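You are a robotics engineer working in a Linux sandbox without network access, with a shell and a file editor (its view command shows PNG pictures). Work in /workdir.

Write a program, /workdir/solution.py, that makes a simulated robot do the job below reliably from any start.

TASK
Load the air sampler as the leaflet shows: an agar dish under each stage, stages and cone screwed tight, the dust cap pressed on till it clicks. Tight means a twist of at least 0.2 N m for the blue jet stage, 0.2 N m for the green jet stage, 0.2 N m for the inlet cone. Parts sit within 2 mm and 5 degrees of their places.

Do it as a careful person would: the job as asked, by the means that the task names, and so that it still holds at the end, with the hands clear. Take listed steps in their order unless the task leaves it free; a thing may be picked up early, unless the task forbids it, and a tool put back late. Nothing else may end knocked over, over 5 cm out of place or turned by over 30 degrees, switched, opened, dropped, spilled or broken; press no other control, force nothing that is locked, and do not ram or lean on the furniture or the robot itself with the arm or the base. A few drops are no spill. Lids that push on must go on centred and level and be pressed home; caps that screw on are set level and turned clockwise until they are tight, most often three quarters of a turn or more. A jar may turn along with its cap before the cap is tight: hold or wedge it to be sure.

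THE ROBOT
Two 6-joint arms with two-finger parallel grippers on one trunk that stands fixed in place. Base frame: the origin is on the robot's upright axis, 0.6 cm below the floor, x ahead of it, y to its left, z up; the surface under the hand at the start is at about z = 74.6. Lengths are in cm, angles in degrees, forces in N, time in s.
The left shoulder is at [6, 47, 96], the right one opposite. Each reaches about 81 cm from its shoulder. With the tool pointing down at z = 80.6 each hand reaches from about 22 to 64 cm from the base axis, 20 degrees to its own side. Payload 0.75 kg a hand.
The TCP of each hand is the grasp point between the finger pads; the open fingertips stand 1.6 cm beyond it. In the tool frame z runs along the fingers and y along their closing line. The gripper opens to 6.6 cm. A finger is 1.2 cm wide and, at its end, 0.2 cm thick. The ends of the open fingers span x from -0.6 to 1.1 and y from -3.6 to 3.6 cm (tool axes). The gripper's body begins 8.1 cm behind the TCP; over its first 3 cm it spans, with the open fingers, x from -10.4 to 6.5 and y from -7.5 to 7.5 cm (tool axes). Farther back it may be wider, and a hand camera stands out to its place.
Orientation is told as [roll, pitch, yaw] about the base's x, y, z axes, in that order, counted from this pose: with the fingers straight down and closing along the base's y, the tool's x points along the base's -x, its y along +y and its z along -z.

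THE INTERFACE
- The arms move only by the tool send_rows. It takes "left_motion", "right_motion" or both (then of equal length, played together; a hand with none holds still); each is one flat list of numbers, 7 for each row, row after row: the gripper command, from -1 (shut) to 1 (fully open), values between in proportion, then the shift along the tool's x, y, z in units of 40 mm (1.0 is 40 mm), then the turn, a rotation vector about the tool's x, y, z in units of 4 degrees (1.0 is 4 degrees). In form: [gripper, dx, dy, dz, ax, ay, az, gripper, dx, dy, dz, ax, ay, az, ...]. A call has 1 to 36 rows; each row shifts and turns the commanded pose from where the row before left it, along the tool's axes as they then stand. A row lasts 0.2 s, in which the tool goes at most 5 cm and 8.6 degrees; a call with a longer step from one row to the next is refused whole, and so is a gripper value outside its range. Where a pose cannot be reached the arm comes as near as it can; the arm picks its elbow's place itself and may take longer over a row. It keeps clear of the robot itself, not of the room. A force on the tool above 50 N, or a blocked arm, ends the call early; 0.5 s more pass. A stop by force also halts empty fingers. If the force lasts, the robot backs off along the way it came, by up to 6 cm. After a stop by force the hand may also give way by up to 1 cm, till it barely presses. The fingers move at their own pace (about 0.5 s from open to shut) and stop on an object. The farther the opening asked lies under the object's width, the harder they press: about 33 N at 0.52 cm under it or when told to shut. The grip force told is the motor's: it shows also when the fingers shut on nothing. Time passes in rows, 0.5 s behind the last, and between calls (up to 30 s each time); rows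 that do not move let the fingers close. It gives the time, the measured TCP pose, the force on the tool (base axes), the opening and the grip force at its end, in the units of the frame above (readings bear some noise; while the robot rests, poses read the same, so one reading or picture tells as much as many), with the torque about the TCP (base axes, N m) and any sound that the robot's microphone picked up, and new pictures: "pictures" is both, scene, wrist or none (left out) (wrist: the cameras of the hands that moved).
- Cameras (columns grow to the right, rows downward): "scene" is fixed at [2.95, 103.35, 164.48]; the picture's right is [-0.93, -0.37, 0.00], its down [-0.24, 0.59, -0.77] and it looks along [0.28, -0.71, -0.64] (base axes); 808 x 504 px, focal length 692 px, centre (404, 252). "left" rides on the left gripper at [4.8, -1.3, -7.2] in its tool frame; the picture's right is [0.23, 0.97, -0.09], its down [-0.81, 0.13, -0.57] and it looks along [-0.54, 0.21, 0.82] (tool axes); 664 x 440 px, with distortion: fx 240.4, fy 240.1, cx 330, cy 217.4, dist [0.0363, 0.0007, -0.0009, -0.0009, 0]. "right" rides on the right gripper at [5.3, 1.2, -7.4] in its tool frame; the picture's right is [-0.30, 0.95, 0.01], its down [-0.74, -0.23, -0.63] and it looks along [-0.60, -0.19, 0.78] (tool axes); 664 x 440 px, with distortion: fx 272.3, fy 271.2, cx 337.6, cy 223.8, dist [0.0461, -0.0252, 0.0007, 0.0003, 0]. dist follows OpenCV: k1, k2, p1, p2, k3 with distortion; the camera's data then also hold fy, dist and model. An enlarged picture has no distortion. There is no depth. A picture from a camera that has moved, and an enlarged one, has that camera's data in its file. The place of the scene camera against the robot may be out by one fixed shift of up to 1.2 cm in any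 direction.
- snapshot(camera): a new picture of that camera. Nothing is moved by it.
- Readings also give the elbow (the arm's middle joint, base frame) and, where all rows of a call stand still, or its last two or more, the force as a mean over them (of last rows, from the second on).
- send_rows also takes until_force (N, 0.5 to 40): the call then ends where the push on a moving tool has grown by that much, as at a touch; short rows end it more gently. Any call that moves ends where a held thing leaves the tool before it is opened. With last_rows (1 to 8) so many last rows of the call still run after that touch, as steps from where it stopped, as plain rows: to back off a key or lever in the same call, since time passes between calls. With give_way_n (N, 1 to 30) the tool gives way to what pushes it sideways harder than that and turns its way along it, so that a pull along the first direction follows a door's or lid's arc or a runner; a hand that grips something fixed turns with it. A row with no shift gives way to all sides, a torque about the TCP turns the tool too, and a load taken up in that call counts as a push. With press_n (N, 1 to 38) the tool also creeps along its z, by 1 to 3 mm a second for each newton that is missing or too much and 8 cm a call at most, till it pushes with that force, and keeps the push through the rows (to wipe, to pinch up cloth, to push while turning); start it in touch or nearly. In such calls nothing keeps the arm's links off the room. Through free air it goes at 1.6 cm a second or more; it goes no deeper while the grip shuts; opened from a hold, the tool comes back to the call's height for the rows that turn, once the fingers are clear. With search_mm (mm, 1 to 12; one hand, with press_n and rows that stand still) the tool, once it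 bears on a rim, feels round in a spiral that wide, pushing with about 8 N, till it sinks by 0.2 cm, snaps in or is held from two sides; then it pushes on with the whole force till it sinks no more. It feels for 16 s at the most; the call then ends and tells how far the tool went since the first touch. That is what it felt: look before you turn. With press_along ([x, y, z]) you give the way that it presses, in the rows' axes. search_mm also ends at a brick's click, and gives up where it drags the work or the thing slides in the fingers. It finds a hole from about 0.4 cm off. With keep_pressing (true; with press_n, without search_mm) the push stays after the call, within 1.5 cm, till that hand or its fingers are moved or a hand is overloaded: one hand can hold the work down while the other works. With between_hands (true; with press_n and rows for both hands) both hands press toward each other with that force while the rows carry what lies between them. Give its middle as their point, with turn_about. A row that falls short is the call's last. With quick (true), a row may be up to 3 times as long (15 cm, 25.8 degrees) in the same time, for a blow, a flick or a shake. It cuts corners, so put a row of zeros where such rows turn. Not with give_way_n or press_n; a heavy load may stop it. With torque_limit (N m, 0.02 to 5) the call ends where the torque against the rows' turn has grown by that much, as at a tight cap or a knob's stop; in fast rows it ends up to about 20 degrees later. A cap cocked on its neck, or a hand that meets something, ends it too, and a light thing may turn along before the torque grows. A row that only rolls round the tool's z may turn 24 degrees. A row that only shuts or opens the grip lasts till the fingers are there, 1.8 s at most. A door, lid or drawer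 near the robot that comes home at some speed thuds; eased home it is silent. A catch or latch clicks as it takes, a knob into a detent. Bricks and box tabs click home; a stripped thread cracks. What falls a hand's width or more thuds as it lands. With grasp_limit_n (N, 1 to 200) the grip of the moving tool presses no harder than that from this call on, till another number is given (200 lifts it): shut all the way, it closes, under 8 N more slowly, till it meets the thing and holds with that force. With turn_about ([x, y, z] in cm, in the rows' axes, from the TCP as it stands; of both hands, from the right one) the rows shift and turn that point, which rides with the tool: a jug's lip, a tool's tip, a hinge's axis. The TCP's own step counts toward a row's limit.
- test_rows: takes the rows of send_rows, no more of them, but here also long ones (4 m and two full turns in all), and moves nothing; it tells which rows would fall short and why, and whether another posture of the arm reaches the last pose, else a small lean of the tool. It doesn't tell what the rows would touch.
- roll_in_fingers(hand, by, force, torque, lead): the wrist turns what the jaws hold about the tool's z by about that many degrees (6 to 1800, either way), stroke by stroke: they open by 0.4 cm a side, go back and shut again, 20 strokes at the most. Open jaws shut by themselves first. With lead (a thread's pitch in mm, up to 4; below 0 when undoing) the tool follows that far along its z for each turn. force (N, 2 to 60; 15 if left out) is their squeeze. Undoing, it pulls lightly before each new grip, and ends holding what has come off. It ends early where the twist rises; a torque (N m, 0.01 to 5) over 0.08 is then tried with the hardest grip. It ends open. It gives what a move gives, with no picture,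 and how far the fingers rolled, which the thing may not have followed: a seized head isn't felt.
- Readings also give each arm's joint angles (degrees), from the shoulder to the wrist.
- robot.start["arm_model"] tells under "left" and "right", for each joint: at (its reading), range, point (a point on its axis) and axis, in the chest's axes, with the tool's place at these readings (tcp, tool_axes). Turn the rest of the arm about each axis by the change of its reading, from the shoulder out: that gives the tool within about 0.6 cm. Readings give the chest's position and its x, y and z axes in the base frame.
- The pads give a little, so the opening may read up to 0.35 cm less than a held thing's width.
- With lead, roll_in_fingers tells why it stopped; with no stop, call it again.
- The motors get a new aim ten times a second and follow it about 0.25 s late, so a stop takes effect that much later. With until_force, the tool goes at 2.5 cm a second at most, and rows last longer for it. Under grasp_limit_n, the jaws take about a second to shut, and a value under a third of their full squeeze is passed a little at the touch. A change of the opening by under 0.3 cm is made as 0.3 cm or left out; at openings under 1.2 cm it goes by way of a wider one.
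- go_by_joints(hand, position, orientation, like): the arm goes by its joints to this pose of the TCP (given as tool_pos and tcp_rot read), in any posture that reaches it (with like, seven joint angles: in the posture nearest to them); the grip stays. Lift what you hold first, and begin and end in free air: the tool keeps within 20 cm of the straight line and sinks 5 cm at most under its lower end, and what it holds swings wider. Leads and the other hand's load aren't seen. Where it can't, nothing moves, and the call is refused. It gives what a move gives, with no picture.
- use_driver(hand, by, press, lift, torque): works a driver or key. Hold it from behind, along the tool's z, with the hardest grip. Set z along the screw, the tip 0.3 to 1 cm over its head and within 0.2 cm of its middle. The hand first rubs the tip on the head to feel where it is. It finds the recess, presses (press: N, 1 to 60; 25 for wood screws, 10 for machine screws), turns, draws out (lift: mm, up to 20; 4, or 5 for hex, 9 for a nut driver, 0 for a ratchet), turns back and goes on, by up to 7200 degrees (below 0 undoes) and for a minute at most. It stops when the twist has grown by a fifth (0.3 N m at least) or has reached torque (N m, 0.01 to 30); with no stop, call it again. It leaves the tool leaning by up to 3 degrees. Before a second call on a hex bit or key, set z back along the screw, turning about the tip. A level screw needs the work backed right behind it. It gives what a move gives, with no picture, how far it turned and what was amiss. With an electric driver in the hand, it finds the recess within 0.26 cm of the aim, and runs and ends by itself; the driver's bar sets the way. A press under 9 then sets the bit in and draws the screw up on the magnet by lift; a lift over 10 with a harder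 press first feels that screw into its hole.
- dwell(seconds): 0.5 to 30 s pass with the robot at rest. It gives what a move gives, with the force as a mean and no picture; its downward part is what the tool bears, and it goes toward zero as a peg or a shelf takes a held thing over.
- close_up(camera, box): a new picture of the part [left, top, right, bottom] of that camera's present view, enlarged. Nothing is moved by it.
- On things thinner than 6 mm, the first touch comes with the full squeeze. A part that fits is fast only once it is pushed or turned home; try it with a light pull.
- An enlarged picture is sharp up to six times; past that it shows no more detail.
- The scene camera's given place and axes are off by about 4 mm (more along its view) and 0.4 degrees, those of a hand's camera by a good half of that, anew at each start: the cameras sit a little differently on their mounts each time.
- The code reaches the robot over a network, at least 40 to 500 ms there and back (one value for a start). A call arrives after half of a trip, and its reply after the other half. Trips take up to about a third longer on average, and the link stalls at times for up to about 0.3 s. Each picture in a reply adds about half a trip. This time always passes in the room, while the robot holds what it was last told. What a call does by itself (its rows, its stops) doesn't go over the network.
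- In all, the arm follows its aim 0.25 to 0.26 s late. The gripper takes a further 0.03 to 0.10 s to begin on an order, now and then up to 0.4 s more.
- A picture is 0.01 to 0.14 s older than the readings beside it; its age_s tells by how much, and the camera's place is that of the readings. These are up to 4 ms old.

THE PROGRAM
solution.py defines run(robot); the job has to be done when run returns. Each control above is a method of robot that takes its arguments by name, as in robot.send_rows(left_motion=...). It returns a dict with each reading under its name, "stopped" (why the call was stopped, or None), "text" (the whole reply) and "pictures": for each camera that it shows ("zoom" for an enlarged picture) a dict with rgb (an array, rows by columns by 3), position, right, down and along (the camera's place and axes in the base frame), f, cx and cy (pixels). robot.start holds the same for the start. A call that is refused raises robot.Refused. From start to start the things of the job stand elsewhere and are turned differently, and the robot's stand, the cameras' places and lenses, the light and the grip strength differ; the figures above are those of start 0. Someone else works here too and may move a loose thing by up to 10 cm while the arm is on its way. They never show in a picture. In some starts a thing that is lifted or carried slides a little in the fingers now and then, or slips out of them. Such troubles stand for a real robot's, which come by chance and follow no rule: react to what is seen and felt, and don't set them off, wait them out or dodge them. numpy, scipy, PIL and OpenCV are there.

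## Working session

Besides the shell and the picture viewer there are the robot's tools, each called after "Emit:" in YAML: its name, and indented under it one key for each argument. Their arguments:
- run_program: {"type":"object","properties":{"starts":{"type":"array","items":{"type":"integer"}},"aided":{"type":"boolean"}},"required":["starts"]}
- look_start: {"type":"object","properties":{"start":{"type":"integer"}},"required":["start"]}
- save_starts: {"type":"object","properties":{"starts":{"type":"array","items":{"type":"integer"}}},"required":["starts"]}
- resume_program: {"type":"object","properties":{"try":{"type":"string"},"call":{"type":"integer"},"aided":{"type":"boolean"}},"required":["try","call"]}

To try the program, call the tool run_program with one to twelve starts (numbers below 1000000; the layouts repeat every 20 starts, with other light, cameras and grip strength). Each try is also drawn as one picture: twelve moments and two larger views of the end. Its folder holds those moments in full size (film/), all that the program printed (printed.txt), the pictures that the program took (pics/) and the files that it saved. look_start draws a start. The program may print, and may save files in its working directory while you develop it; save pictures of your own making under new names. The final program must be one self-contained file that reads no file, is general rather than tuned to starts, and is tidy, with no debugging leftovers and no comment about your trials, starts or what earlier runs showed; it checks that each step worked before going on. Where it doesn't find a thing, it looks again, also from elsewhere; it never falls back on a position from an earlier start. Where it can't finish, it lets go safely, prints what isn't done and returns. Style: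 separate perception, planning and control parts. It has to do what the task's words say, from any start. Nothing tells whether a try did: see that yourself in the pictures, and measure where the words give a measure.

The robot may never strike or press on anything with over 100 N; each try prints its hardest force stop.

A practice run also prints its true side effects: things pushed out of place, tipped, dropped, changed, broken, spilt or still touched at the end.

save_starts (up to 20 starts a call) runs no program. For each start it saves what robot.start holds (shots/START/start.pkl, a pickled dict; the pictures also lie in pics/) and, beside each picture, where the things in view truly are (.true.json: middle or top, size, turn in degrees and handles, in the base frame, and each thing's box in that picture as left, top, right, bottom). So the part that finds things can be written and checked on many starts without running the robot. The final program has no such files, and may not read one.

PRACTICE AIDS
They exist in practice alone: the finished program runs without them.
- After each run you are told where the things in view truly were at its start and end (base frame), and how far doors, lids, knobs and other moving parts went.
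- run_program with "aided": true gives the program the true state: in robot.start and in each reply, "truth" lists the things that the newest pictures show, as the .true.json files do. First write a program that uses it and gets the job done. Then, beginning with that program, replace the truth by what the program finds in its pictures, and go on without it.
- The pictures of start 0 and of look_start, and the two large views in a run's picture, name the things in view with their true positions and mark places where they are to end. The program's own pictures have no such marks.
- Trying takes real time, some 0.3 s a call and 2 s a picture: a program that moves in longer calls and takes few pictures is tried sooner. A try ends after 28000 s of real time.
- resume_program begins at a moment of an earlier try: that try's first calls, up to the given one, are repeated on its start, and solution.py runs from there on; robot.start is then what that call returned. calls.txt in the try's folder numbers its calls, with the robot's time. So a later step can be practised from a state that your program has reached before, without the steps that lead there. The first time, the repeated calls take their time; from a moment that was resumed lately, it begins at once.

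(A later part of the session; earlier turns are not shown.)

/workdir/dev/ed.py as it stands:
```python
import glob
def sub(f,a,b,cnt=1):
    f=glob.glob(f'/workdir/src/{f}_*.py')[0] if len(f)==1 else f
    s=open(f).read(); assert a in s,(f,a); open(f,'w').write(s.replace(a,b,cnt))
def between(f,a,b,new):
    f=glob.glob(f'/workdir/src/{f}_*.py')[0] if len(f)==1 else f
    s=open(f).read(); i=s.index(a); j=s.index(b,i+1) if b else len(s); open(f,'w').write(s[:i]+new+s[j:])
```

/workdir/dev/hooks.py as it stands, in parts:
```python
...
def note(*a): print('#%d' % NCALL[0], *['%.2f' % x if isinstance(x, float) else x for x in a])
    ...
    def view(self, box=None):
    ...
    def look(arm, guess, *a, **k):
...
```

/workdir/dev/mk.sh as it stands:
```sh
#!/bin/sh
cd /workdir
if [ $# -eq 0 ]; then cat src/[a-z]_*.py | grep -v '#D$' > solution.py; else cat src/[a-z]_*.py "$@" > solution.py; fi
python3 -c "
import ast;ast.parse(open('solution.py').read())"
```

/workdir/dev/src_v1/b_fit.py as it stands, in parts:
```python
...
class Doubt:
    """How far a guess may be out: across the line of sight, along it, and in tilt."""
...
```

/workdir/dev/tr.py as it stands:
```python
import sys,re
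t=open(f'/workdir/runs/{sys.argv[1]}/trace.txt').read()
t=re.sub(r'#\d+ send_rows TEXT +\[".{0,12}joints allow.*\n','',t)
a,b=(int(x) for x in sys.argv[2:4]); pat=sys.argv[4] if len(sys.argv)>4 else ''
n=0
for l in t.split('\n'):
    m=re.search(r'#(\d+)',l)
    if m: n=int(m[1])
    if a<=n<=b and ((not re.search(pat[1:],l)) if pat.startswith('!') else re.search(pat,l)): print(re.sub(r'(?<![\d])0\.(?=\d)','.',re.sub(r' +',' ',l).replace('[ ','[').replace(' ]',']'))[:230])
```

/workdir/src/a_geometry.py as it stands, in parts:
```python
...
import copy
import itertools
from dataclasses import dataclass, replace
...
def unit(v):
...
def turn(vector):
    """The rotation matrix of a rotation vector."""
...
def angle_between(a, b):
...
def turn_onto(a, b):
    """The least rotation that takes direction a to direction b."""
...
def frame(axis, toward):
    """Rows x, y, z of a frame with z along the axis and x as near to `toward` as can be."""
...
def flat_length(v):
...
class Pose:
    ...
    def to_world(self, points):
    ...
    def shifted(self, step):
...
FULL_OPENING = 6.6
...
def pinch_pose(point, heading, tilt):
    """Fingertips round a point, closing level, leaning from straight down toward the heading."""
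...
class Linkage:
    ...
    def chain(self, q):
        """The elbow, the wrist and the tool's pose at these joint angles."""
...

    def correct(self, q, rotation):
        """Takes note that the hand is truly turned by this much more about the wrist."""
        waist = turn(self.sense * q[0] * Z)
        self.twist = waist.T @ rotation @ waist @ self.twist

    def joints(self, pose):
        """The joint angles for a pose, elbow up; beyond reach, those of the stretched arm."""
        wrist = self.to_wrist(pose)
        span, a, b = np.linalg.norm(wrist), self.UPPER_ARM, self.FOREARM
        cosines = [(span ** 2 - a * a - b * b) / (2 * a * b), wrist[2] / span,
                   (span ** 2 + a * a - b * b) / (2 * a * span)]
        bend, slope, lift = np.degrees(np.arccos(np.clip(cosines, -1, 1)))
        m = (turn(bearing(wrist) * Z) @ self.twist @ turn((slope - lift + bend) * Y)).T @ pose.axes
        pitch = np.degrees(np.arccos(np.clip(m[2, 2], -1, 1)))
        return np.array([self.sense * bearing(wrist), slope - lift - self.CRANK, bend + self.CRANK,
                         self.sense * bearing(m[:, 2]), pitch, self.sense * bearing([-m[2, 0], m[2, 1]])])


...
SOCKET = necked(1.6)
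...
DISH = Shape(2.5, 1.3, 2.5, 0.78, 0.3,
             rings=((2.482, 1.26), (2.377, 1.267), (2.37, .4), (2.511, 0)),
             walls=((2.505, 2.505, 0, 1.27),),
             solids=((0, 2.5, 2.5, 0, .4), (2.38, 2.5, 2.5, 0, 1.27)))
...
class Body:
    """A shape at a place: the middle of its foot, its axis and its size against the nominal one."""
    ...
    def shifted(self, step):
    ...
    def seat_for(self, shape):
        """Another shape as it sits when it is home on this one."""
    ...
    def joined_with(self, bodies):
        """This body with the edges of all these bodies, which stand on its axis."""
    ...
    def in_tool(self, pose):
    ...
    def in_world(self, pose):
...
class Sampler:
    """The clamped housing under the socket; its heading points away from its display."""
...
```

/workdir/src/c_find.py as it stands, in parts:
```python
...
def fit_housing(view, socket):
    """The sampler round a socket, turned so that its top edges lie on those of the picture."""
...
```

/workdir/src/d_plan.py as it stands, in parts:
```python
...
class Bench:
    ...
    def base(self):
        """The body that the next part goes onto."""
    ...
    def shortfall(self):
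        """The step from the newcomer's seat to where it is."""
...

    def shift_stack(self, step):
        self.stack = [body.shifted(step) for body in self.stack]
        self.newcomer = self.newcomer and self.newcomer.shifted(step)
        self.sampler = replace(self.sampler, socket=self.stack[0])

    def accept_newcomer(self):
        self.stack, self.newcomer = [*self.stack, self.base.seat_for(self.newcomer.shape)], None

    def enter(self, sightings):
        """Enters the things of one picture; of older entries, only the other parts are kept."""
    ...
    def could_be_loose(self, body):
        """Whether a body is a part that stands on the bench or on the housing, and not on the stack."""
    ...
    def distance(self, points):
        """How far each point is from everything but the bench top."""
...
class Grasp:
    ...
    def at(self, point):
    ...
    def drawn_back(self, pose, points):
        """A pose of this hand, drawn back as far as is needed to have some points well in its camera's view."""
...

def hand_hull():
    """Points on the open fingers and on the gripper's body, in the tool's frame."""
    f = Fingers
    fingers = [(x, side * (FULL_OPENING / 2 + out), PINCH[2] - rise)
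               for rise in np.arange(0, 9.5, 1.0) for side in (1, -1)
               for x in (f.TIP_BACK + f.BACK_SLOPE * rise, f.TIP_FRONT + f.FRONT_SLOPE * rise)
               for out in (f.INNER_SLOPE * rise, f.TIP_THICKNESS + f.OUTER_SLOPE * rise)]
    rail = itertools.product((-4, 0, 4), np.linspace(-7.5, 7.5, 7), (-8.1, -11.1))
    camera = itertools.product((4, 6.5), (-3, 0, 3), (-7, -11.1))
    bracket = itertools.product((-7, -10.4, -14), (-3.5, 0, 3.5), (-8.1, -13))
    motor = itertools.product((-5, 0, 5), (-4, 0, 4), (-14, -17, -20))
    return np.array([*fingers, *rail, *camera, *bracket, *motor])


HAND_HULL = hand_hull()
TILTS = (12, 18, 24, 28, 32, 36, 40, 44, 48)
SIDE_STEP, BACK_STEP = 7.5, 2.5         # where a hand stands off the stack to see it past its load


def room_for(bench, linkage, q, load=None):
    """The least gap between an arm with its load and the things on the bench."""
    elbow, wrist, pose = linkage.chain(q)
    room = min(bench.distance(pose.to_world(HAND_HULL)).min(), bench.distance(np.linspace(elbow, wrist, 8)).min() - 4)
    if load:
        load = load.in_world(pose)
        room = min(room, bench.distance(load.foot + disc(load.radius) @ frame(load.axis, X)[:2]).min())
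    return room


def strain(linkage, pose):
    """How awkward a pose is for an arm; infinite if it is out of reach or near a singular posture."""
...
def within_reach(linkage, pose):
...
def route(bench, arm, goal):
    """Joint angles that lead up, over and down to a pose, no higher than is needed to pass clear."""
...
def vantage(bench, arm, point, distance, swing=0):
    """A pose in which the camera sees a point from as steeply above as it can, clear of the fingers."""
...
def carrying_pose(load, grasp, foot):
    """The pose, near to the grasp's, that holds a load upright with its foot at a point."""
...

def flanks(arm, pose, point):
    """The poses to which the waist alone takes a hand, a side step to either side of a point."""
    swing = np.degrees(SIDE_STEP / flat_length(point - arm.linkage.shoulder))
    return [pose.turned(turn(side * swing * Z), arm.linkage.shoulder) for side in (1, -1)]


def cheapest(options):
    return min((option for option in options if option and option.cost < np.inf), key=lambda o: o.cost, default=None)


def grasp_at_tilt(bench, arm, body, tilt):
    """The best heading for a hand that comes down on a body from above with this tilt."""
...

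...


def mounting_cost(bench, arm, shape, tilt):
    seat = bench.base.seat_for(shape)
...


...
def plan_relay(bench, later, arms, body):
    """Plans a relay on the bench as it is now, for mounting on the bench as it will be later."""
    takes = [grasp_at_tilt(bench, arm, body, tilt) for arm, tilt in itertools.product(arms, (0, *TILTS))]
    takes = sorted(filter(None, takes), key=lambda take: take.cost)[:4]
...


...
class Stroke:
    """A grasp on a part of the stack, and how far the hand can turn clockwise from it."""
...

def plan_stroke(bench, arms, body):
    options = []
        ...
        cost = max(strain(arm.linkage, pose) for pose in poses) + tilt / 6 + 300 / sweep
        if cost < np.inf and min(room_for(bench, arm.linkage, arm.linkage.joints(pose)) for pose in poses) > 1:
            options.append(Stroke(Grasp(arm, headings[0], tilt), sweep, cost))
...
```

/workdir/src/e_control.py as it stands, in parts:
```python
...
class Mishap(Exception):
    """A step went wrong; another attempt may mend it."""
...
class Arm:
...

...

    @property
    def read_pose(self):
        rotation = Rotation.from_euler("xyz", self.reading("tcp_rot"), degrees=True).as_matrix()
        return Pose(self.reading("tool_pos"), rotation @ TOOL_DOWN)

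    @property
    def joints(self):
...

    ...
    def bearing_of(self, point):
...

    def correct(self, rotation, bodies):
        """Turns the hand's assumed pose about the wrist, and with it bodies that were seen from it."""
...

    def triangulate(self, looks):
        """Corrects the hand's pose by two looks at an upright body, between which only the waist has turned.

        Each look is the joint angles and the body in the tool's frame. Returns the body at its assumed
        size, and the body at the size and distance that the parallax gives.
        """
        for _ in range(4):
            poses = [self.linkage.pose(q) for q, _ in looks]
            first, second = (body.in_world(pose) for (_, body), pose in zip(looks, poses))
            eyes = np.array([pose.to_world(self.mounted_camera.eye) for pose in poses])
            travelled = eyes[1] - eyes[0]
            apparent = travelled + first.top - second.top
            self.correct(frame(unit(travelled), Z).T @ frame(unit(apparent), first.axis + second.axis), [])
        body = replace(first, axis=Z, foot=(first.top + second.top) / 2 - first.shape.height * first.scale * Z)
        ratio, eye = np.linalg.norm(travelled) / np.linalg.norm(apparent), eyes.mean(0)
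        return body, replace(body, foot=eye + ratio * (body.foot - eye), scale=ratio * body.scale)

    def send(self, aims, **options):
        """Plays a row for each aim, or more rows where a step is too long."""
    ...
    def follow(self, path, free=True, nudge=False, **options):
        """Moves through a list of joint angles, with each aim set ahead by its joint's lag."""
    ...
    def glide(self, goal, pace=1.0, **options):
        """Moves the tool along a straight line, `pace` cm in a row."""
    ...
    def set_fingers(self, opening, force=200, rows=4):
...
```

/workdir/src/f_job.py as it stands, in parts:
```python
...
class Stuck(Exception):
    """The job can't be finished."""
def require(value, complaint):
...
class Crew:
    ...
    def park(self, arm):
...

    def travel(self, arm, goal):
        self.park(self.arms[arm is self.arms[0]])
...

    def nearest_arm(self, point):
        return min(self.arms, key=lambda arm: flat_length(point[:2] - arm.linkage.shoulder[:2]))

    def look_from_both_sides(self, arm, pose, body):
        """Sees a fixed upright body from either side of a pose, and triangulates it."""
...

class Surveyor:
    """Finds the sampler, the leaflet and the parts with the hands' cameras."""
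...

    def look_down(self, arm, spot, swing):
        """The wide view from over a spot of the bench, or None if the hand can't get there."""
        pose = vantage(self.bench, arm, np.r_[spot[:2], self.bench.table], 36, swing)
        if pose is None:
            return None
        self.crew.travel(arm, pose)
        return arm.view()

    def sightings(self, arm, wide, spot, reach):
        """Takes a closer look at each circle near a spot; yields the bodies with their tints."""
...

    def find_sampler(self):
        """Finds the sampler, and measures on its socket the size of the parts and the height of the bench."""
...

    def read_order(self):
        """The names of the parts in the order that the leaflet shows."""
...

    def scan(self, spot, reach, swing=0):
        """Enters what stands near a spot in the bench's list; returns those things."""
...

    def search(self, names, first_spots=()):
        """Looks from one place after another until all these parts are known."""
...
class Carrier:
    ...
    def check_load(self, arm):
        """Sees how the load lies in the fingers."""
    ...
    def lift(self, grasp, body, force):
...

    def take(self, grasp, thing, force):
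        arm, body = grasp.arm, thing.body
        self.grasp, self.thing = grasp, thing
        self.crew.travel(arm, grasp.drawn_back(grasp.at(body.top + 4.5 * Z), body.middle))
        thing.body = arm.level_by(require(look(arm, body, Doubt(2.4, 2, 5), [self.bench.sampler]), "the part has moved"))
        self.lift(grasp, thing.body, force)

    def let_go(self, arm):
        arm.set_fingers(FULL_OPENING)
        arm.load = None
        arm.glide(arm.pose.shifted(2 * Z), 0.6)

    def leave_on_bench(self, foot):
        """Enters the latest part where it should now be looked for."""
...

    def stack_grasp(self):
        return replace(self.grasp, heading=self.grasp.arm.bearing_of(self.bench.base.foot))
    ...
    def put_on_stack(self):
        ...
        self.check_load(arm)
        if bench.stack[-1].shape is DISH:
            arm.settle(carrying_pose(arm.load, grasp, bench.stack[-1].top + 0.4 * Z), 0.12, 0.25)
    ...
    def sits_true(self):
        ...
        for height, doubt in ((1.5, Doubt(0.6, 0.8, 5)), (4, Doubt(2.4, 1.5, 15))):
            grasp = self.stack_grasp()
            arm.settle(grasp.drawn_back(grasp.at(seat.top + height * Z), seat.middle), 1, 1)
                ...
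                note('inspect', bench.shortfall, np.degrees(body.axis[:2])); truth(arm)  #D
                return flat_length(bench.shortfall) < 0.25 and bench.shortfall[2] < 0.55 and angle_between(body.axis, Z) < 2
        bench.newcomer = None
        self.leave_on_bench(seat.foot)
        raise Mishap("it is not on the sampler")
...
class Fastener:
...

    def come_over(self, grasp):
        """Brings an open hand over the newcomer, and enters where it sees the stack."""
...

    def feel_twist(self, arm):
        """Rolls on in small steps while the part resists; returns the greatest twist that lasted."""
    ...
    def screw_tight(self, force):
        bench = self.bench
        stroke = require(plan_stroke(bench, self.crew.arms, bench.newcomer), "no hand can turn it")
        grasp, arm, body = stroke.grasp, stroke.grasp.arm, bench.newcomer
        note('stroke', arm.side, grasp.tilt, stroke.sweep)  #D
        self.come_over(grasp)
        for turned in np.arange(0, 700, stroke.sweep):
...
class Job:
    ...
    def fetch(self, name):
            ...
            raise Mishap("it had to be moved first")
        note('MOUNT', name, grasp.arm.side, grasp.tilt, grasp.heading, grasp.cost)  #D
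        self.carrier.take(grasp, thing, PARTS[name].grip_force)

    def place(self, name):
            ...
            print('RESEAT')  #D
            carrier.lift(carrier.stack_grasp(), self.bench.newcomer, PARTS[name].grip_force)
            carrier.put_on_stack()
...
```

```bash
cd /workdir && python3 - <<'E'
exec(open('/workdir/dev/ed.py').read())
between('a','    def correct(self, q, rotation):','    def joints(self, pose)','''    def corrected(self, q, rotation, step):
        """The linkage whose hand, at these joint angles, is turned about the wrist and shifted by so much more."""
        waist, linkage = turn(self.sense * q[0] * Z), copy.copy(self)
        linkage.twist, linkage.shoulder = waist.T @ rotation @ waist @ self.twist, self.shoulder + step
        return linkage

''')
between('e','    def correct(self','    def triangulate','''    def correct(self, bodies=(), rotation=np.eye(3), step=np.zeros(3)):
        """Turns the hand's assumed pose about the wrist and shifts it, and with it bodies that were seen from it."""
        seen = [body.in_tool(self.pose) for body in bodies]
        self.linkage = self.linkage.corrected(self.joints, rotation, step)
        return [body.in_world(self.pose) for body in seen]

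    def level_by(self, upright):
        """Corrects the hand's pose by a body seen just now that stands upright; returns that body."""
        return self.correct([upright], turn_onto(upright.axis, Z))[0]

''')
between('e','    def triangulate','    def send(','''    def triangulate(self, looks):
        """Corrects the hand's pose by two looks at an upright body, between which only the waist has turned.

        Each look is the joint angles and the body in the tool's frame. Returns the body at the
        size and distance that the parallax gives.
        """
        for _ in range(4):
            poses = [self.linkage.pose(q) for q, _ in looks]
            first, second = (body.in_world(pose) for (_, body), pose in zip(looks, poses))
            eyes = np.array([pose.to_world(self.mounted_camera.eye) for pose in poses])
            travelled = eyes[1] - eyes[0]
            apparent = travelled + first.top - second.top
            self.correct(rotation=frame(unit(travelled), Z).T @ frame(unit(apparent), first.axis + second.axis))
        ratio = np.linalg.norm(travelled) / np.linalg.norm(apparent)
        return Body(second.shape, eyes[1] + ratio * (second.foot - eyes[1]), Z, ratio * second.scale)

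''')
between('d','    def shift_stack','    def accept_newcomer','''    @property
    def tower(self):
        """The upper part of the stack as one body."""
        return self.base.joined_with(self.stack[-4:])

''')
between('d','def hand_hull','    f = Fingers','''def opening_for(body):
    return min(2 * body.shape.grip_radius * body.scale + 1.3, FULL_OPENING)


@functools.cache
def hand_hull(opening):
    """Points on the fingers and on the gripper's body, in the tool's frame."""
''')
sub('a','import itertools','import functools\nimport itertools')
sub('d','side * (FULL_OPENING / 2 + out)','side * (opening / 2 + out)')
sub('d','HAND_HULL = hand_hull()\n','')
sub('d','SIDE_STEP, BACK_STEP = 7.5, 2.5         # where a hand stands off the stack to see it past its load\n','')
between('d','def room_for','    if load:','''def room_for(bench, linkage, q, load=None, opening=FULL_OPENING):
    """The least gap between an arm with its load and the things on the bench."""
    elbow, wrist, pose = linkage.chain(q)
    room = min(bench.distance(pose.to_world(hand_hull(opening))).min(),
               bench.distance(np.linspace(elbow, wrist, 8)).min() - 4)
''')
between('d','def flanks','def cheapest','''def flanks(arm, pose, point):
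    """The poses to which the waist alone takes a hand, a hand's width to either side of a point."""
    swing = np.degrees(10 / flat_length(point - arm.linkage.shoulder))
    return [pose.turned(turn(side * swing * Z), arm.linkage.shoulder) for side in (1, -1)]


''')
between('d','def grasp_at_tilt','def mounting_cost','''def grasp_at_tilt(bench, arm, body, tilt, least_room=0.6):
    """The best heading for a hand that comes down on a body from above with this tilt."""
    def option(swing):
        grasp = Grasp(arm, arm.bearing_of(body.foot) + swing, tilt)
        pose = grasp.at(body.grip_point)
        cost = max(strain(arm.linkage, pose), strain(arm.linkage, pose.shifted(5 * Z)))
        if cost == np.inf:
            return None
        room = room_for(bench, arm.linkage, arm.linkage.joints(pose), opening=opening_for(body))
        cost += ((tilt - 24) / 12) ** 2 + 25 * np.exp(-1.8 * room)
        return replace(grasp, cost=cost) if room > least_room else None

    return cheapest(map(option, range(-130, 131, 10)))


''')
sub('d','grasp_at_tilt(bench, arm, body, tilt) for arm, tilt in itertools.product(arms, (0, *TILTS))]','grasp_at_tilt(bench, arm, body, tilt, -0.6) for arm, tilt in itertools.product(arms, (0, *TILTS))]')
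between('d','def plan_stroke',None,'''def plan_stroke(bench, arms):
    """The way to turn the newcomer with the most upright hand and the fewest new grips."""
    body, bench, options = bench.newcomer, copy.copy(bench), []
    bench.newcomer = None
    for arm, tilt, sweep in itertools.product(arms, (0, 6, *TILTS), (60, 90, 120, 150, 200)):
        headings = arm.bearing_of(body.foot) + np.linspace(0.5, -0.5, 7) * sweep
        poses = [pinch_pose(body.grip_point + rise * Z, heading, tilt) for heading in headings for rise in (0, 2)]
        cost = max(strain(arm.linkage, pose) for pose in poses) + tilt / 6 + 300 / sweep
        if cost < np.inf and min(room_for(bench, arm.linkage, arm.linkage.joints(pose)) for pose in poses) > -0.9:
            options.append(Stroke(Grasp(arm, headings[0], tilt), sweep, cost))
    return cheapest(options)


''')
sub('d',"bench.newcomer = None\n    for arm","bench.newcomer, bench.stack = None, []\n    for arm"); sub('d',"for pose in poses) > -0.9","for pose in poses) > 1")
between('f','    def look_from_both_sides','class Surveyor','''    def take_bearings(self, arm, landmark, doubt):
        """Sets an arm's pose right by a look at a part of the stack; tells whether that was seen."""
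        seen = look(arm, landmark, doubt)
        if seen:
            arm.correct(step=landmark.top - arm.level_by(seen).top)
        return seen is not None

    def come_over(self, grasp, landmark, height):
        """Brings an empty hand over a part of the stack, and sets its pose right there."""
        for rise, swing in ((0, 0), (3, 0), (1, 20), (1, -20)):
            turned = replace(grasp, heading=grasp.heading + swing)
            self.travel(grasp.arm, turned.drawn_back(turned.at(landmark.top + (height + rise) * Z), landmark.middle))
            if self.take_bearings(grasp.arm, landmark, Doubt(3.2, 2.5, 5)):
                return
        raise Mishap("the sampler is not in sight")


''')
between('f','    def travel(','    def nearest_arm','''    def travel(self, arm, goal, opening=FULL_OPENING):
        self.park(self.arms[arm is self.arms[0]])
        self.parked.discard(arm)
        arm.asked_opening = 0 if arm.load else opening
        arm.follow(route(self.bench, arm, within_reach(arm.linkage, goal)))

''')
between('f','    def find_sampler','    def read_order','''    def measure(self, arm, socket):
        """The socket at its true size and place, from a look from either side."""
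        pose, looks = require(vantage(self.bench, arm, socket.top, 22), "the sampler is out of reach"), []
        for flank in flanks(arm, pose, socket.foot):
            self.crew.travel(arm, flank)
            socket = arm.level_by(require(look(arm, socket, Doubt(3, 2.5, 4), least=0.5), "the sampler is not in sight"))
            looks.append((arm.joints, socket.in_tool(arm.pose)))
        socket = arm.triangulate(looks)
        require(abs(socket.scale - 1) < 0.15, "the two looks at the sampler disagree")
        return socket

    def find_sampler(self):
        """Finds the sampler; its socket tells the size of the parts and the height of the bench."""
        bench = self.bench
        for swing, spot in itertools.product(self.SWINGS, sorted(self.SPOTS, key=lambda s: flat_length(s - (44, 0)))):
            arm = self.crew.nearest_arm(spot)
            if not self.look_down(arm, spot, swing):
                continue
            wide = arm.view()
            socket = next((body for body, _ in self.sightings(arm, wide, spot, 20) if body.shape is SOCKET), None)
            if socket:
                heading = fit_housing(wide, socket).heading
                socket = self.measure(arm, arm.level_by(socket))
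                bench.sampler, bench.stack = Sampler(socket, heading), [socket]
                bench.scale, bench.table = socket.scale, socket.at(-Sampler.HEIGHT)[2]
                return
        raise Stuck("the sampler was not found")

''')
sub('f',"sorted(self.SPOTS, key=lambda s: flat_length(s - (44, 0)))","sorted(self.SPOTS, key=lambda s: abs(s[0] - 44))")
between('f','    def look_down','    def sightings','''    def look_down(self, arm, spot, swing):
        """Takes a camera over a spot of the bench; tells whether the hand can get there."""
        pose = vantage(self.bench, arm, np.r_[spot[:2], self.bench.table], 36, swing)
        if pose:
            self.crew.travel(arm, pose)
        return pose is not None

''')
between('f','    def scan(','    def search','''    def scan(self, spot, reach, swing):
        """Enters what stands near a spot in the bench's list; returns those things."""
        arm, bench = self.crew.nearest_arm(spot), self.bench
        if not self.look_down(arm, spot, swing):
            return []
        levelled = flat_length(spot[:2] - bench.base.foot[:2]) < 20 and self.crew.take_bearings(arm, bench.tower, Doubt(4, 3, 5))
        seen = list(self.sightings(arm, arm.view(), spot, reach))
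        bodies = [body for body, _ in seen]
        if bodies and not levelled:
            bodies = arm.correct(bodies, turn_onto(np.median([body.axis for body in bodies], axis=0), Z))
        return bench.enter([(replace(body, axis=Z), tint) for body, (_, tint) in zip(bodies, seen)
                            if bench.could_be_loose(body)])

''')
between('f','    def take(self','    def leave_on_bench','''    def take(self, grasp, thing, force):
        arm, body = grasp.arm, thing.body
        self.grasp, self.thing = grasp, thing
        self.crew.travel(arm, grasp.drawn_back(grasp.at(body.top + 4.5 * Z), body.middle), opening_for(body))
        thing.body = arm.level_by(require(look(arm, body, Doubt(3, 2, 5), [self.bench.sampler]), "the part has moved"))
        self.lift(grasp, thing.body, force)

    def let_go(self, arm):
        arm.set_fingers(opening_for(arm.load) if arm.load else FULL_OPENING)
        arm.load = None
        arm.glide(arm.pose.shifted(2 * Z), 0.6)

''')
between('f','    def stack_grasp','        if bench.stack[-1].shape is DISH','''    def at_stack(self, grasp):
        return replace(grasp, heading=grasp.arm.bearing_of(self.bench.base.foot))

    def bring(self, grasp, thing, force):
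        """Takes a part and holds it over the stack, where the empty hand has taken its bearings before."""
        arm, bench = grasp.arm, self.bench
        self.crew.come_over(self.at_stack(grasp), bench.tower, 3.5)
        linkage_at_stack = arm.linkage
        self.take(grasp, thing, force)
        arm.linkage = linkage_at_stack
        self.crew.travel(arm, carrying_pose(arm.load, self.at_stack(grasp), bench.stack[-1].top + 2.3 * Z))

    def put_on_stack(self):
        """Lowers the load from just over the stack onto its seat, and lets go."""
        grasp, arm, bench = self.at_stack(self.grasp), self.grasp.arm, self.bench
        seat, rim = bench.base.seat_for(arm.load.shape), bench.base.top
        self.check_load(arm)
        seen = look(arm, bench.tower, Doubt(0.7, 0.5, 1), [arm.load.in_world(arm.pose)], 0.55)
        if seen:
            arm.correct(step=rim - seen.top)
        note('direct', seen and seen.top - rim)  #D
''')
sub('f','grasp = self.stack_grasp()','grasp = self.at_stack(self.grasp)')
sub('f','flat_length(bench.shortfall) < 0.25 and bench.shortfall[2] < 0.55 and angle_between(body.axis, Z) < 2','np.linalg.norm(bench.shortfall) < 0.6 and angle_between(body.axis, Z) < 2.2')
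between('f','    def come_over(self, grasp):','    def feel_twist','')
sub('f','plan_stroke(bench, self.crew.arms, bench.newcomer)','plan_stroke(bench, self.crew.arms)',2)
sub('f','self.come_over(grasp)','self.crew.come_over(grasp, bench.newcomer, 2.5)',2)
sub('f','''grasp.cost)  #D
        self.carrier.take(grasp''','''grasp.cost)  #D
        self.carrier.bring(grasp''')
sub('f','carrier.stack_grasp()','carrier.at_stack(carrier.grasp)')
E
dev/mk.sh dev/hooks.py
```

```text
(no output)
```

Emit:
run_program:
  starts: [101,116,113,108]
  aided: true

```text
start 101: the program ran to its end; ended at 1653 s after 902 calls; force stops 0; side effects: none; picture: runs/017_start101/film.png
truly, at the start (base frame, cm): red agar dish middle [58.2, 27.9, 74.8], turned -137.0 degrees; yellow agar dish middle [46.1, -13.1, 74.8], turned 108.0 degrees; brown agar dish middle [35.7, 6.9, 74.8], turned -141.0 degrees; blue jet stage middle [36.4, -14.0, 76.0], turned -86.0 degrees; green jet stage middle [42.3, -27.6, 76.0], turned -106.0 degrees; inlet cone middle [56.9, -11.6, 77.0], turned 122.0 degrees; orange dust cap middle [37.8, 26.0, 74.9], turned -114.0 degrees
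truly, at the end (base frame, cm): blue jet stage middle [49.3, 2.8, 83.0], turned 177.0 degrees; green jet stage middle [49.3, 2.8, 85.9], turned -103.0 degrees; inlet cone middle [49.3, 2.8, 89.8], turned 10.0 degrees; orange dust cap middle [49.4, 2.7, 92.4], turned -21.0 degrees
#141 blue jet stage: stopped in row 1 (left hand): the held thing left the tool; the commanded pose is now the measured one
#244 blue jet stage: stopped in row 5 (left hand): the held thing left the tool; the commanded pose is now the measured one
#458 green jet stage: stopped in row 1 (left hand): the held thing left the tool; the commanded pose is now the measured one
#486 green jet stage: stopped in row 1 (left hand): the held thing left the tool; the commanded pose is now the measured one
#560 green jet stage: stopped in row 5 (left hand): the held thing left the tool; the commanded pose is now the measured one
#902 The sampler is loaded.

start 116: the program ran to its end; ended at 1223 s after 734 calls; force stops 0; side effects: none; picture: runs/017_start116/film.png
truly, at the start (base frame, cm): red agar dish middle [33.5, 20.8, 74.7], turned 22.0 degrees; yellow agar dish middle [56.4, 24.7, 74.7], turned 120.0 degrees; brown agar dish middle [67.7, 32.7, 74.7], turned -95.0 degrees; blue jet stage middle [61.4, -24.1, 75.9], turned -151.0 degrees; green jet stage middle [52.6, -11.2, 75.9], turned 8.0 degrees; inlet cone middle [39.3, -1.3, 76.8], turned 12.0 degrees; orange dust cap middle [54.4, 14.4, 74.9], turned 171.0 degrees
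truly, at the end (base frame, cm): blue jet stage middle [48.4, 4.7, 82.7], turned 99.0 degrees; green jet stage middle [48.4, 4.7, 85.4], turned 159.0 degrees; inlet cone middle [48.4, 4.7, 89.2], turned 154.0 degrees; orange dust cap middle [48.4, 4.6, 91.7], turned -122.0 degrees
#734 The sampler is loaded.

start 113: the program ran to its end; ended at 1597 s after 826 calls; force stops 0; side effects: none; picture: runs/017_start113/film.png
truly, at the start (base frame, cm): brown agar dish middle [58.8, 1.8, 75.0], turned -70.0 degrees; yellow agar dish middle [36.2, -41.1, 75.0], turned 41.0 degrees; red agar dish middle [37.7, 3.2, 75.0], turned 113.0 degrees; blue jet stage middle [49.8, -26.0, 76.0], turned -80.0 degrees; green jet stage middle [61.1, -25.3, 76.0], turned 127.0 degrees; inlet cone middle [38.3, -21.3, 76.9], turned -153.0 degrees; orange dust cap middle [53.7, 23.5, 75.1], turned -153.0 degrees
truly, at the end (base frame, cm): blue jet stage middle [50.5, -7.3, 82.2], turned 149.0 degrees; green jet stage middle [50.5, -7.3, 84.8], turned -31.0 degrees; inlet cone middle [50.5, -7.3, 88.2], turned 81.0 degrees; orange dust cap middle [50.6, -7.3, 90.5], turned -99.0 degrees
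#84 brown agar dish: the part is not under the hand
#164 blue jet stage: the fingers missed the part
#451 green jet stage: stopped in row 6 (right hand): the held thing left the tool; the commanded pose is now the measured one
#592 RESEAT
#826 The sampler is loaded.

start 108: the program ran to its end; ended at 879 s after 435 calls; force stops 5, the hardest at 56 N; side effects: none; picture: runs/017_start108/film.png
truly, at the start (base frame, cm): brown agar dish middle [59.1, 22.1, 74.5], turned 16.0 degrees; yellow agar dish middle [61.2, 39.0, 74.5], turned -160.0 degrees; red agar dish middle [52.7, -2.8, 74.5], turned 133.0 degrees; blue jet stage middle [61.0, -22.7, 75.6], turned -121.0 degrees; green jet stage middle [36.5, -21.4, 75.6], turned -170.0 degrees; inlet cone middle [61.2, 9.9, 76.5], turned 86.0 degrees; orange dust cap middle [37.2, 4.0, 74.7], turned 70.0 degrees
truly, at the end (base frame, cm): red agar dish middle [52.7, -2.8, 74.5], turned 133.0 degrees; blue jet stage middle [46.0, 9.8, 82.0], turned -61.0 degrees; green jet stage middle [46.0, 9.8, 84.6], turned 165.0 degrees; inlet cone middle [61.2, 9.9, 76.5], turned 86.0 degrees; crusted electrode middle [47.9, -87.2, 74.7], turned -82.0 degrees
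#318 green jet stage: stopped in row 13 (left hand): the force on the tool passed its limit at 56 N (the readings are from after the stop); the commanded p
#341 green jet stage: stopped in row 12 (left hand): the force on the tool passed its limit at 50 N (the readings are from after the stop); the commanded p
#358 green jet stage: stopped in row 10 (left hand): the force on the tool passed its limit at 50 N (the readings are from after the stop); the commanded p
#378 green jet stage: stopped in row 6 (left hand): the held thing left the tool; the commanded pose is now the measured one
#399 green jet stage: stopped in row 4 (left hand): the force on the tool passed its limit at 50 N (the readings are from after the stop); the commanded po
#432 green jet stage: stopped in row 3 (left hand): the force on the tool passed its limit at 53 N (the readings are from after the stop); the commanded po
#432 Stopped: trouble with the green jet stage.
#435 Not done: green jet stage, red agar dish, inlet cone, dust cap.
```

```bash
cd /workdir; python3 dev/tr.py 017_start116 0 900 'stroke|turned|twists|TRUTH|press|depth|TEXT' | sed -E 's/TRUTH \[\(\[[^]]*\], \[([0-9.]+), [0-9.]+\], ([-0-9.]+), ([0-9]+)\)\]/T \1 \2/' | tr '\n' ' ' | sed -E 's/#[0-9]+ (turned|stroke|press|depth)/\n\1/g; s/#[0-9]* //g' | cut -c1-260; echo; for s in 101 113 108; do python3 dev/tr.py 017_start$s 0 1000 'stroke|press|TEXT'; done
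```

```text
T 81.4 131.0 T 81.2 -85.0 
stroke left 12 120 
turned 0 [-.02 -.02 .34] T 81.2 -85.0 end -.02twists [.1 .05 .12 .19 .13 .09 .08] end -.00twists [.06 .15 .1 .14 .1 .13 .13 .11 .16] 
turned 120 [-.02 -.02 .26] T 81.1 130.0 end -.03twists [.09 .12 .18 .12 .15 .1 .09 .12 .07] end .04twists [.09 .08] 
turned 240 [-.03 -.02 .17] T 81.0 6.0 end -.01twists [.02 .1] end .00twists [.07 .09] 
turned 360 [-.03 -.01 .11] T 80.9 -119.0 end -.06twists [.09 .11 .14 .13 .13 .08 .07] end .06twists [.24 .31 .32] 
turned 480 [-.01 -.02 .03] T 80.9 116.0 end .24twists [.26 .37 .73] end .29twists [.39 .28] 
turned 600 [-.01 -0. .02] T 80.9 99.0 end .22twists [.18 .36 .62] end .40twists [.41 .32] T 80.9 99.0 T 84.1 149.0 T 83.9 -27.0 
stroke left 12 90 
turned 0 [.14 .05 .33] T 83.9 -27.0 end -.02twists [.12 .11 .15 .15 .24 .19 .22 .21 .19] 
turned 90 [.11 .02 .29] T 83.9 -143.0 end -.01twists [.1 .15 .13 .14 .14 .16 .2 .16 .14] 
turned 180 [.11 .05 .22] T 83.8 101.0 end -.05twists [.14 .14 .12 .16 .14 .17 .14 .15 .15] 
turned 270 [.12 .04 .16] T 83.7 -13.0 end .01twists [.08 .13 .13 .13 .14 .13 .15 .14 .12] 
turned 360 [.11 .03 .08] T 83.7 -125.0 end .23twists [.25 .19 .08 .19 .43 .5] 
turned 450 [.13 .04 .07] T 83.6 159.0 end .35twists [.45 .28 .23 .14 .54 .6] 
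turned 540 [.13 .04 .04] T 83.6 159.0 end .40twists [.37 .43] 
turned 630 [.13 .05 .04] T 83.6 159.0 end .41twists [.39 .42] T 83.6 159.0 T 86.9 -118.0 T 86.7 -29.0 
stroke left 18 90 
turned 0 [.08 -.06 .25] T 86.7 -29.0 end .00twists [.06 .13 .17 .17 .15 .16 .14 .14 .18] 
turned 90 [.08 -.06 .14] T 86.7 -140.0 end -.01twists [.07 .15 .2 .19 .23 .21 .2 .16 .26] 
turned 180 [.07 -.04 .1] T 86.6 110.0 end .03twists [.11 .14 .16 .18 .22 .23 .18 .21 .19] 
turned 270 [.07 -.06 .04] T 86.5 -9.0 end .03twists [.06 .1 .12 .18 .2 .19 .17 .19 .24] 
turned 360 [.08 -.08 -.02] T 86.5 -127.0 end .05twists [.11 .11 .32 .41] 
turned 450 [.1 -.05 -.07] T 86.4 159.0 end .15twists [.12 .13 .1 .18 .38 .46] 
turned 540 [.1 -.06 -.07] T 86.4 154.0 end .10twists [.24 .28 .38] 
turned 630 [.05 -.06 -.07] T 86.4 154.0 end .14twists [.14 .12 .1 .21 .44 .44] T 86.4 154.0 T 90.9 -120.0 
press left 18 
depth .00 [.23 0. .36] [14.9 -15.7 2.3] 
depth .25 [.12 -.17 .27] [12.3 -14. 2.1] 
depth .50 [.19 -.13 .14] [-1.5 2.1 2.6] 
depth .75 [.2 -.15 .12] [12.6 -13.1 15.1] 
depth 1.00 [.21 -.15 .12] [13.1 -13. 15.6] 
depth 1.25 [.19 -.2 .13] [1.4 0. 12.3] 
depth 1.50 [.23 -.23 .1] [9.1 -9.7 18.2] 
depth 1.75 [.22 -.22 .11] [1.9 -3.3 15.3] 
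depth 2.00 [.21 -.22 .12] [5.6 -4.9 17.] 
depth 2.25 [.22 -.22 .11] [0. -1.3 16.7] 
depth 2.50 [.25 -.24 .1] [2.1 -1.7 20.5] 
pressed [-.04 -.01 .18] 0 T 90.9 -122.0 

#107 stroke left 18 90
#143 stroke left 18 90
#246 stroke left 18 90
#414 stroke left 24 90
#460 stroke left 24 90
#488 stroke left 24 90
#562 stroke left 24 90
#724 stroke left 28 90
#880 press left 28
#898 pressed [0. -.08 .1] 0
#154 stroke right 12 120
#166 stroke right 12 120
#343 stroke right 12 120
#453 stroke right 12 90
#639 stroke right 12 90
#802 press right 18
#822 pressed [0. .1 .16] 0
#110 stroke left 0 200
#240 stroke left 0 200
#320 stroke left 0 200
#343 stroke left 0 200
#360 stroke left 0 200
#380 stroke left 0 200
#401 stroke left 0 200
```

```bash
cd /workdir && cat > dev/sc.sh <<'E'
python3 /workdir/dev/tr.py $1 $2 $3 'stroke|turned|twists|TRUTH|press|depth|TEXT|STOP|missed' | sed -E 's/TRUTH \[\(\[[^]]*\], \[([0-9.]+), [0-9.]+\], ([-0-9.]+), ([0-9]+)\)\]/T \1 \2/; s/send_rows STOP stopped in (row [0-9]+) \([a-z ]*\): (.{16}).*/STOP \1 \2/' | tr '\n' ' ' | sed -E 's/#([0-9]+) (turned|stroke|press|depth)/\n\1 \2/g; s/#[0-9]* //g; s/twists//g' | cut -c1-${4:-200}; echo
E
chmod +x dev/sc.sh; dev/sc.sh 017_start101 105 250; dev/sc.sh 017_start101 410 490;  dev/sc.sh 017_start101 720 880; dev/sc.sh 017_start108 108 345; dev/sc.sh 017_start113 343 455 | tail -4
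```

```text
T 81.4 -68.0 
107 stroke left 18 90 
119 turned 0 [.1 -.08 .3] T 81.4 -68.0 end .08 [.25 .27 .27 .32 .34] 
134 turned 90 [.08 -.02 .22] T 81.4 -165.0 end -.03STOP row 1 the held thing l 
143 stroke left 18 90 
158 turned 0 [.13 .04 .24] T 81.3 151.0 end .10 [.19 .24 .24 .17 .17 .1 .12 .19 .32] 
178 turned 90 [.12 0. .2] T 81.3 100.0 end .02 [.22 .22 .21 .2 .21 .07 .21 .29 .49] 
197 turned 180 [.1 .01 .19] T 81.3 29.0 end .02 [.17 .23 .13 .25 .26 .36 .27 .25 .27] 
220 turned 270 [.12 .02 .11] T 81.2 -77.0 end .12 [.31 .31] 
231 turned 360 [.14 .02 .06] T 81.2 -169.0 end .73 [.66 .64] STOP row 5 the held thing l 
246 stroke left 18 90 

T 84.3 12.0 
414 stroke left 24 90 
422 turned 0 [.05 .02 .27] T 84.3 12.0 end .10 [.15 .26 .36 .33] 
435 turned 90 [.06 .03 .2] T 84.3 -87.0 end .09 [.23 .26 .34 .29] 
449 turned 180 [.08 0. .15] T 84.2 178.0 end .09STOP row 1 the held thing l 
460 stroke left 24 90 
477 turned 0 [.08 .02 .13] T 84.2 123.0 end .21STOP row 1 the held thing l 
488 stroke left 24 90 

T 87.2 122.0 
724 stroke left 28 90 
735 turned 0 [.05 -.04 .32] T 87.2 122.0 end .08 [.24 .27 .27 .28 .24 .24 .33 .35] 
751 turned 90 [.04 -.04 .27] T 87.2 21.0 end .08 [.25 .32 .34] 
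768 turned 180 [.05 -.05 .2] T 87.1 -75.0 end .09 [.27 .27 .37 .3] 
781 turned 270 [.06 -.04 .14] T 87.0 -172.0 end .07 [.18 .28 .31 .34] 
795 turned 360 [.05 -.02 .13] T 87.0 96.0 end .29 [.42 .47] 
807 turned 450 [.05 -.04 .05] T 86.9 13.0 end .22 [.25 .34 .41] 
821 turned 540 [.05 -.03 .06] T 86.9 10.0 end .24 [.28 .28] 
835 turned 630 [.06 -.04 .06] T 86.9 10.0 end .29 [.35 .35] T 86.9 10.0 T 91.6 -17.0 
880 press left 28 

T 80.6 -136.0 
110 stroke left 0 200 
121 turned 0 [.04 .03 .37] T 80.6 -136.0 end .09 [.05 -0.] end .06 [.08 .05] end .02 [.04 .05] 
137 turned 200 [.02 .02 .23] T 80.5 21.0 end .08 [.03 0.] end .04 [.1 .07 .08] end .09 [.08 .06] 
154 turned 400 [.04 .02 .14] T 80.4 178.0 end .09 [.04 .02] end .04 [.06 .07] end .12 [.01 .1] 
172 turned 600 [.02 .06 .01] T 80.3 -26.0 end .99 [1.02 1.08] end .78 [1.01 .91] end .73 [1. .99] T 80.3 -61.0 T 83.4 174.0 T 83.3 88.0 
240 stroke left 0 200 
249 turned 0 [-.03 .06 .35] T 83.3 88.0 end .03 [.08 .06] end .06 [.06 .05] end .05 [.12 .1 .1 .07 .09] 
272 turned 200 [-.03 .06 .21] T 83.1 -124.0 end .03 [.05 .06] end .04 [.04 .04] end .09 [.09 .08] 
290 turned 400 [-.05 .05 .1] T 83.0 31.0 end .03 [.07 0.] end .07 [.08 .07] end .11 [.09 .12 .17 .2 .17 .21 .28 .31 .3] 
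316 turned 600 [-.04 .05 -.02] T 82.9 168.0 STOP row 13 the force on the 
320 stroke left 0 200 
339 turned 0 [-.04 .05 .01] T 82.9 165.0 STOP row 12 the force on the 
343 stroke left 0 200 

406 turned 240 [.12 .03 .1] T 83.3 -108.0 end -.01 [.02 .1 .14 .05 .1 .11 .15 .1 .11] end .08 [.09 .09] 
428 turned 360 [.11 .02 .05] T 83.2 125.0 end .00 [.02 .04] end .03 [.1 .13 .11 .11 .07 .12 .12 .12 .17] STOP row 6 the held thing l 
453 stroke right 12 90 
```

```bash
cd /workdir && python3 dev/calls.py 017_start101 130 141 | cut -c1-150; python3 dev/calls.py 017_start108 315 318| cut -c1-150;  python3 dev/calls.py 017_start113 161 164| cut -c1-150; python3 dev/tr.py 017_start113 150 164 | cut -c1-120;  python3 dev/tr.py 017_start113 578 612 | cut -c1-120
```

```text
130 t251 l 5  [49.49  3.43 86.74] [  2. -18.   1.] 6.59 0.0 [-1.  1.  2.] [ 0.01 -0.04  0.  ]  
131 t253 l 6  [49.48  3.35 85.88] [  2. -17.   0.] 6.59 0.1 [-3.  4.  2.] [0.24 0.13 0.1 ]  
132 t254 l 4  [49.56  3.28 86.32] [  1. -18.   1.] 6.59 0.1 [ 18. -22.  -1.] [0.21 0.25 0.11]  
133 t256 l 4  [49.53  3.39 86.24] [  2. -18.   1.] 6.59 0.0 [-3.  4.  3.] [-0.14 -0.01  0.  ]  
134 t258 l 8 {'grasp_limit_n': 16} [49.54  3.4  86.22] [  2. -18.   0.] 5.89 16.5 [-2.  2.  3.] [-0.06  0.15  0.  ]  
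135 snapshot
136 t262 l 16  [49.54  3.32 86.15] [ -1. -16. -89.] 5.92 17.4 [-25.  20.   0.] [-0.06 -0.3   0.06]  
137 t263 l 1  [49.53  3.31 86.17] [ -0. -16. -91.] 5.92 17.0 [-21.  18.   1.] [ 0.03 -0.03  0.07]  
138 t264 l 1  [49.54  3.22 86.19] [  0. -17. -93.] 5.92 17.6 [-23.  20.  -0.] [-0.05 -0.1   0.15]  
139 t265 l 1  [49.49  3.16 86.24] [  1. -17. -96.] 5.95 18.0 [-12.   9.   4.] [0.31 0.42 0.  ]  
140 t266 l 1  [49.42  3.01 86.29] [  2. -17. -99.] 5.95 18.3 [-20.  17.  -1.] [-0.18  0.02  0.09]  
141 t268 l 1  [47.94  1.79 86.18] [   2.  -18. -103.] 2.98 1.3 [ 2. -3.  1.] [0.04 0.   0.04] stopped in row 1 (left hand): the held thing left the to
315 t650 l 6  [46.45 10.03 87.41] [-0. -4. 56.] 6.58 0.1 [ 7. -6.  4.] [0.19 0.22 0.06]  
316 t652 l 8 {'grasp_limit_n': 16} [46.42 10.08 87.28] [-0. -4. 56.] 5.4 16.0 [-6.  7.  1.] [-0.26 -0.12  0.  ]  
317 snapshot
318 t656 l 13  [44.53 10.   87.17] [ 6.  3. -8.] 4.34 15.9 [-4.  4.  4.] [ 0.05 -0.07  0.04] stopped in row 13 (left hand): the force on the tool pass
161 t348 r 4  [50.93 -7.86 86.74] [  4. -15.  96.] 6.47 0.0 [-22. -16.  -1.] [ 0.14 -0.2  -0.09]  
162 t350 r 7  [50.87 -8.   85.64] [  4. -15.  96.] 6.47 0.0 [7. 4. 4.] [-0.17  0.19  0.06]  
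163 t351 r 4  [50.94 -7.88 85.89] [  4. -15.  96.] 6.47 0.1 [ 9.  6. -4.] [-0.1  0.   0. ]  
164 t356 r 8 {'grasp_limit_n': 16} [51.05 -7.63 86.48] [  3. -16.  97.] 0.0 6.3 [16. 12. -1.] [-0.2   0.14  0.1 ]  
#150 lower foot-ref [.09 -.04 .31] tilt [-.08 -.14] F [0. -3. 7.] T [-.21 .28 -.04] w 5.17 15.0
#153 look STAGE .92 [-0. -.01 .3] [.3 -.1] 
#153 inspect [-.01 -.01 .3] [.32 -.06]
#154 TRUTH [([50.5, -7.3, 82.5], [80.9, 84.1], -10.0, 0)]
#154 stroke right 12 120
#156 look STAGE .89 [-.06 -.21 .04] [.3 .8] 
#158 look STAGE .93 [.02 -.04 -.02] [-.4 .2] 
blue jet stage: the fingers missed the part
#578 look DISH .87 [-0. -0. 0.] [0. -0.] 
#579 look Shape .90 [-.02 -.05 0.] [.1 0.] 
#579 direct [-.02 -.05 0.]
#586 above foot-ref [-.06 -.03 .15] tilt [.27 .02] F [-13. -11. -1.] T [.21 -.15 -.03] w 4.58 7.3
#588 lower foot-ref [.08 .2 .15] tilt [-.33 -.68] F [6. 5. 8.] T [0. .3 .02] w 4.58 7.4
#591 look DISH .95 [.05 .22 .2] [-0. -3.7] 
#591 inspect [.05 .26 .2] [-.05 -3.68]
#592 TRUTH [([50.6, -7.1, 86.9], [86.0, 87.7], 121.0, 4)]
RESEAT
#593 look DISH .93 [-0. -0. -0.] [0. 0.] 
#599 look DISH .89 [.05 0. -.02] [-.3 -.2] 
#600 look DISH .91 [-0. -0. 0.] [-0. -0.] 
#601 look Shape .90 [-.02 .01 0.] [.2 -0.] 
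#601 direct [-.02 .01 0.]
#603 above foot-ref [.04 0. .38] tilt [-.14 .08] F [6. 6. -5.] T [.14 -.2 -.01] w 4.58 8.4
#605 lower foot-ref [.09 .02 .08] tilt [-.13 -.28] F [-5. -3. 2.] T [.05 -.07 -.02] w 4.58 8.9
#609 look DISH .92 [-.01 .07 .04] [.6 .1] 
#609 inspect [-.01 .07 .04] [.63 .06]
#610 TRUTH [([50.5, -7.2, 86.7], [86.1, 87.3], 121.0, 0)]
#612 look Shape .85 [.33 -.75 -.13] [-.8 .8] 
```

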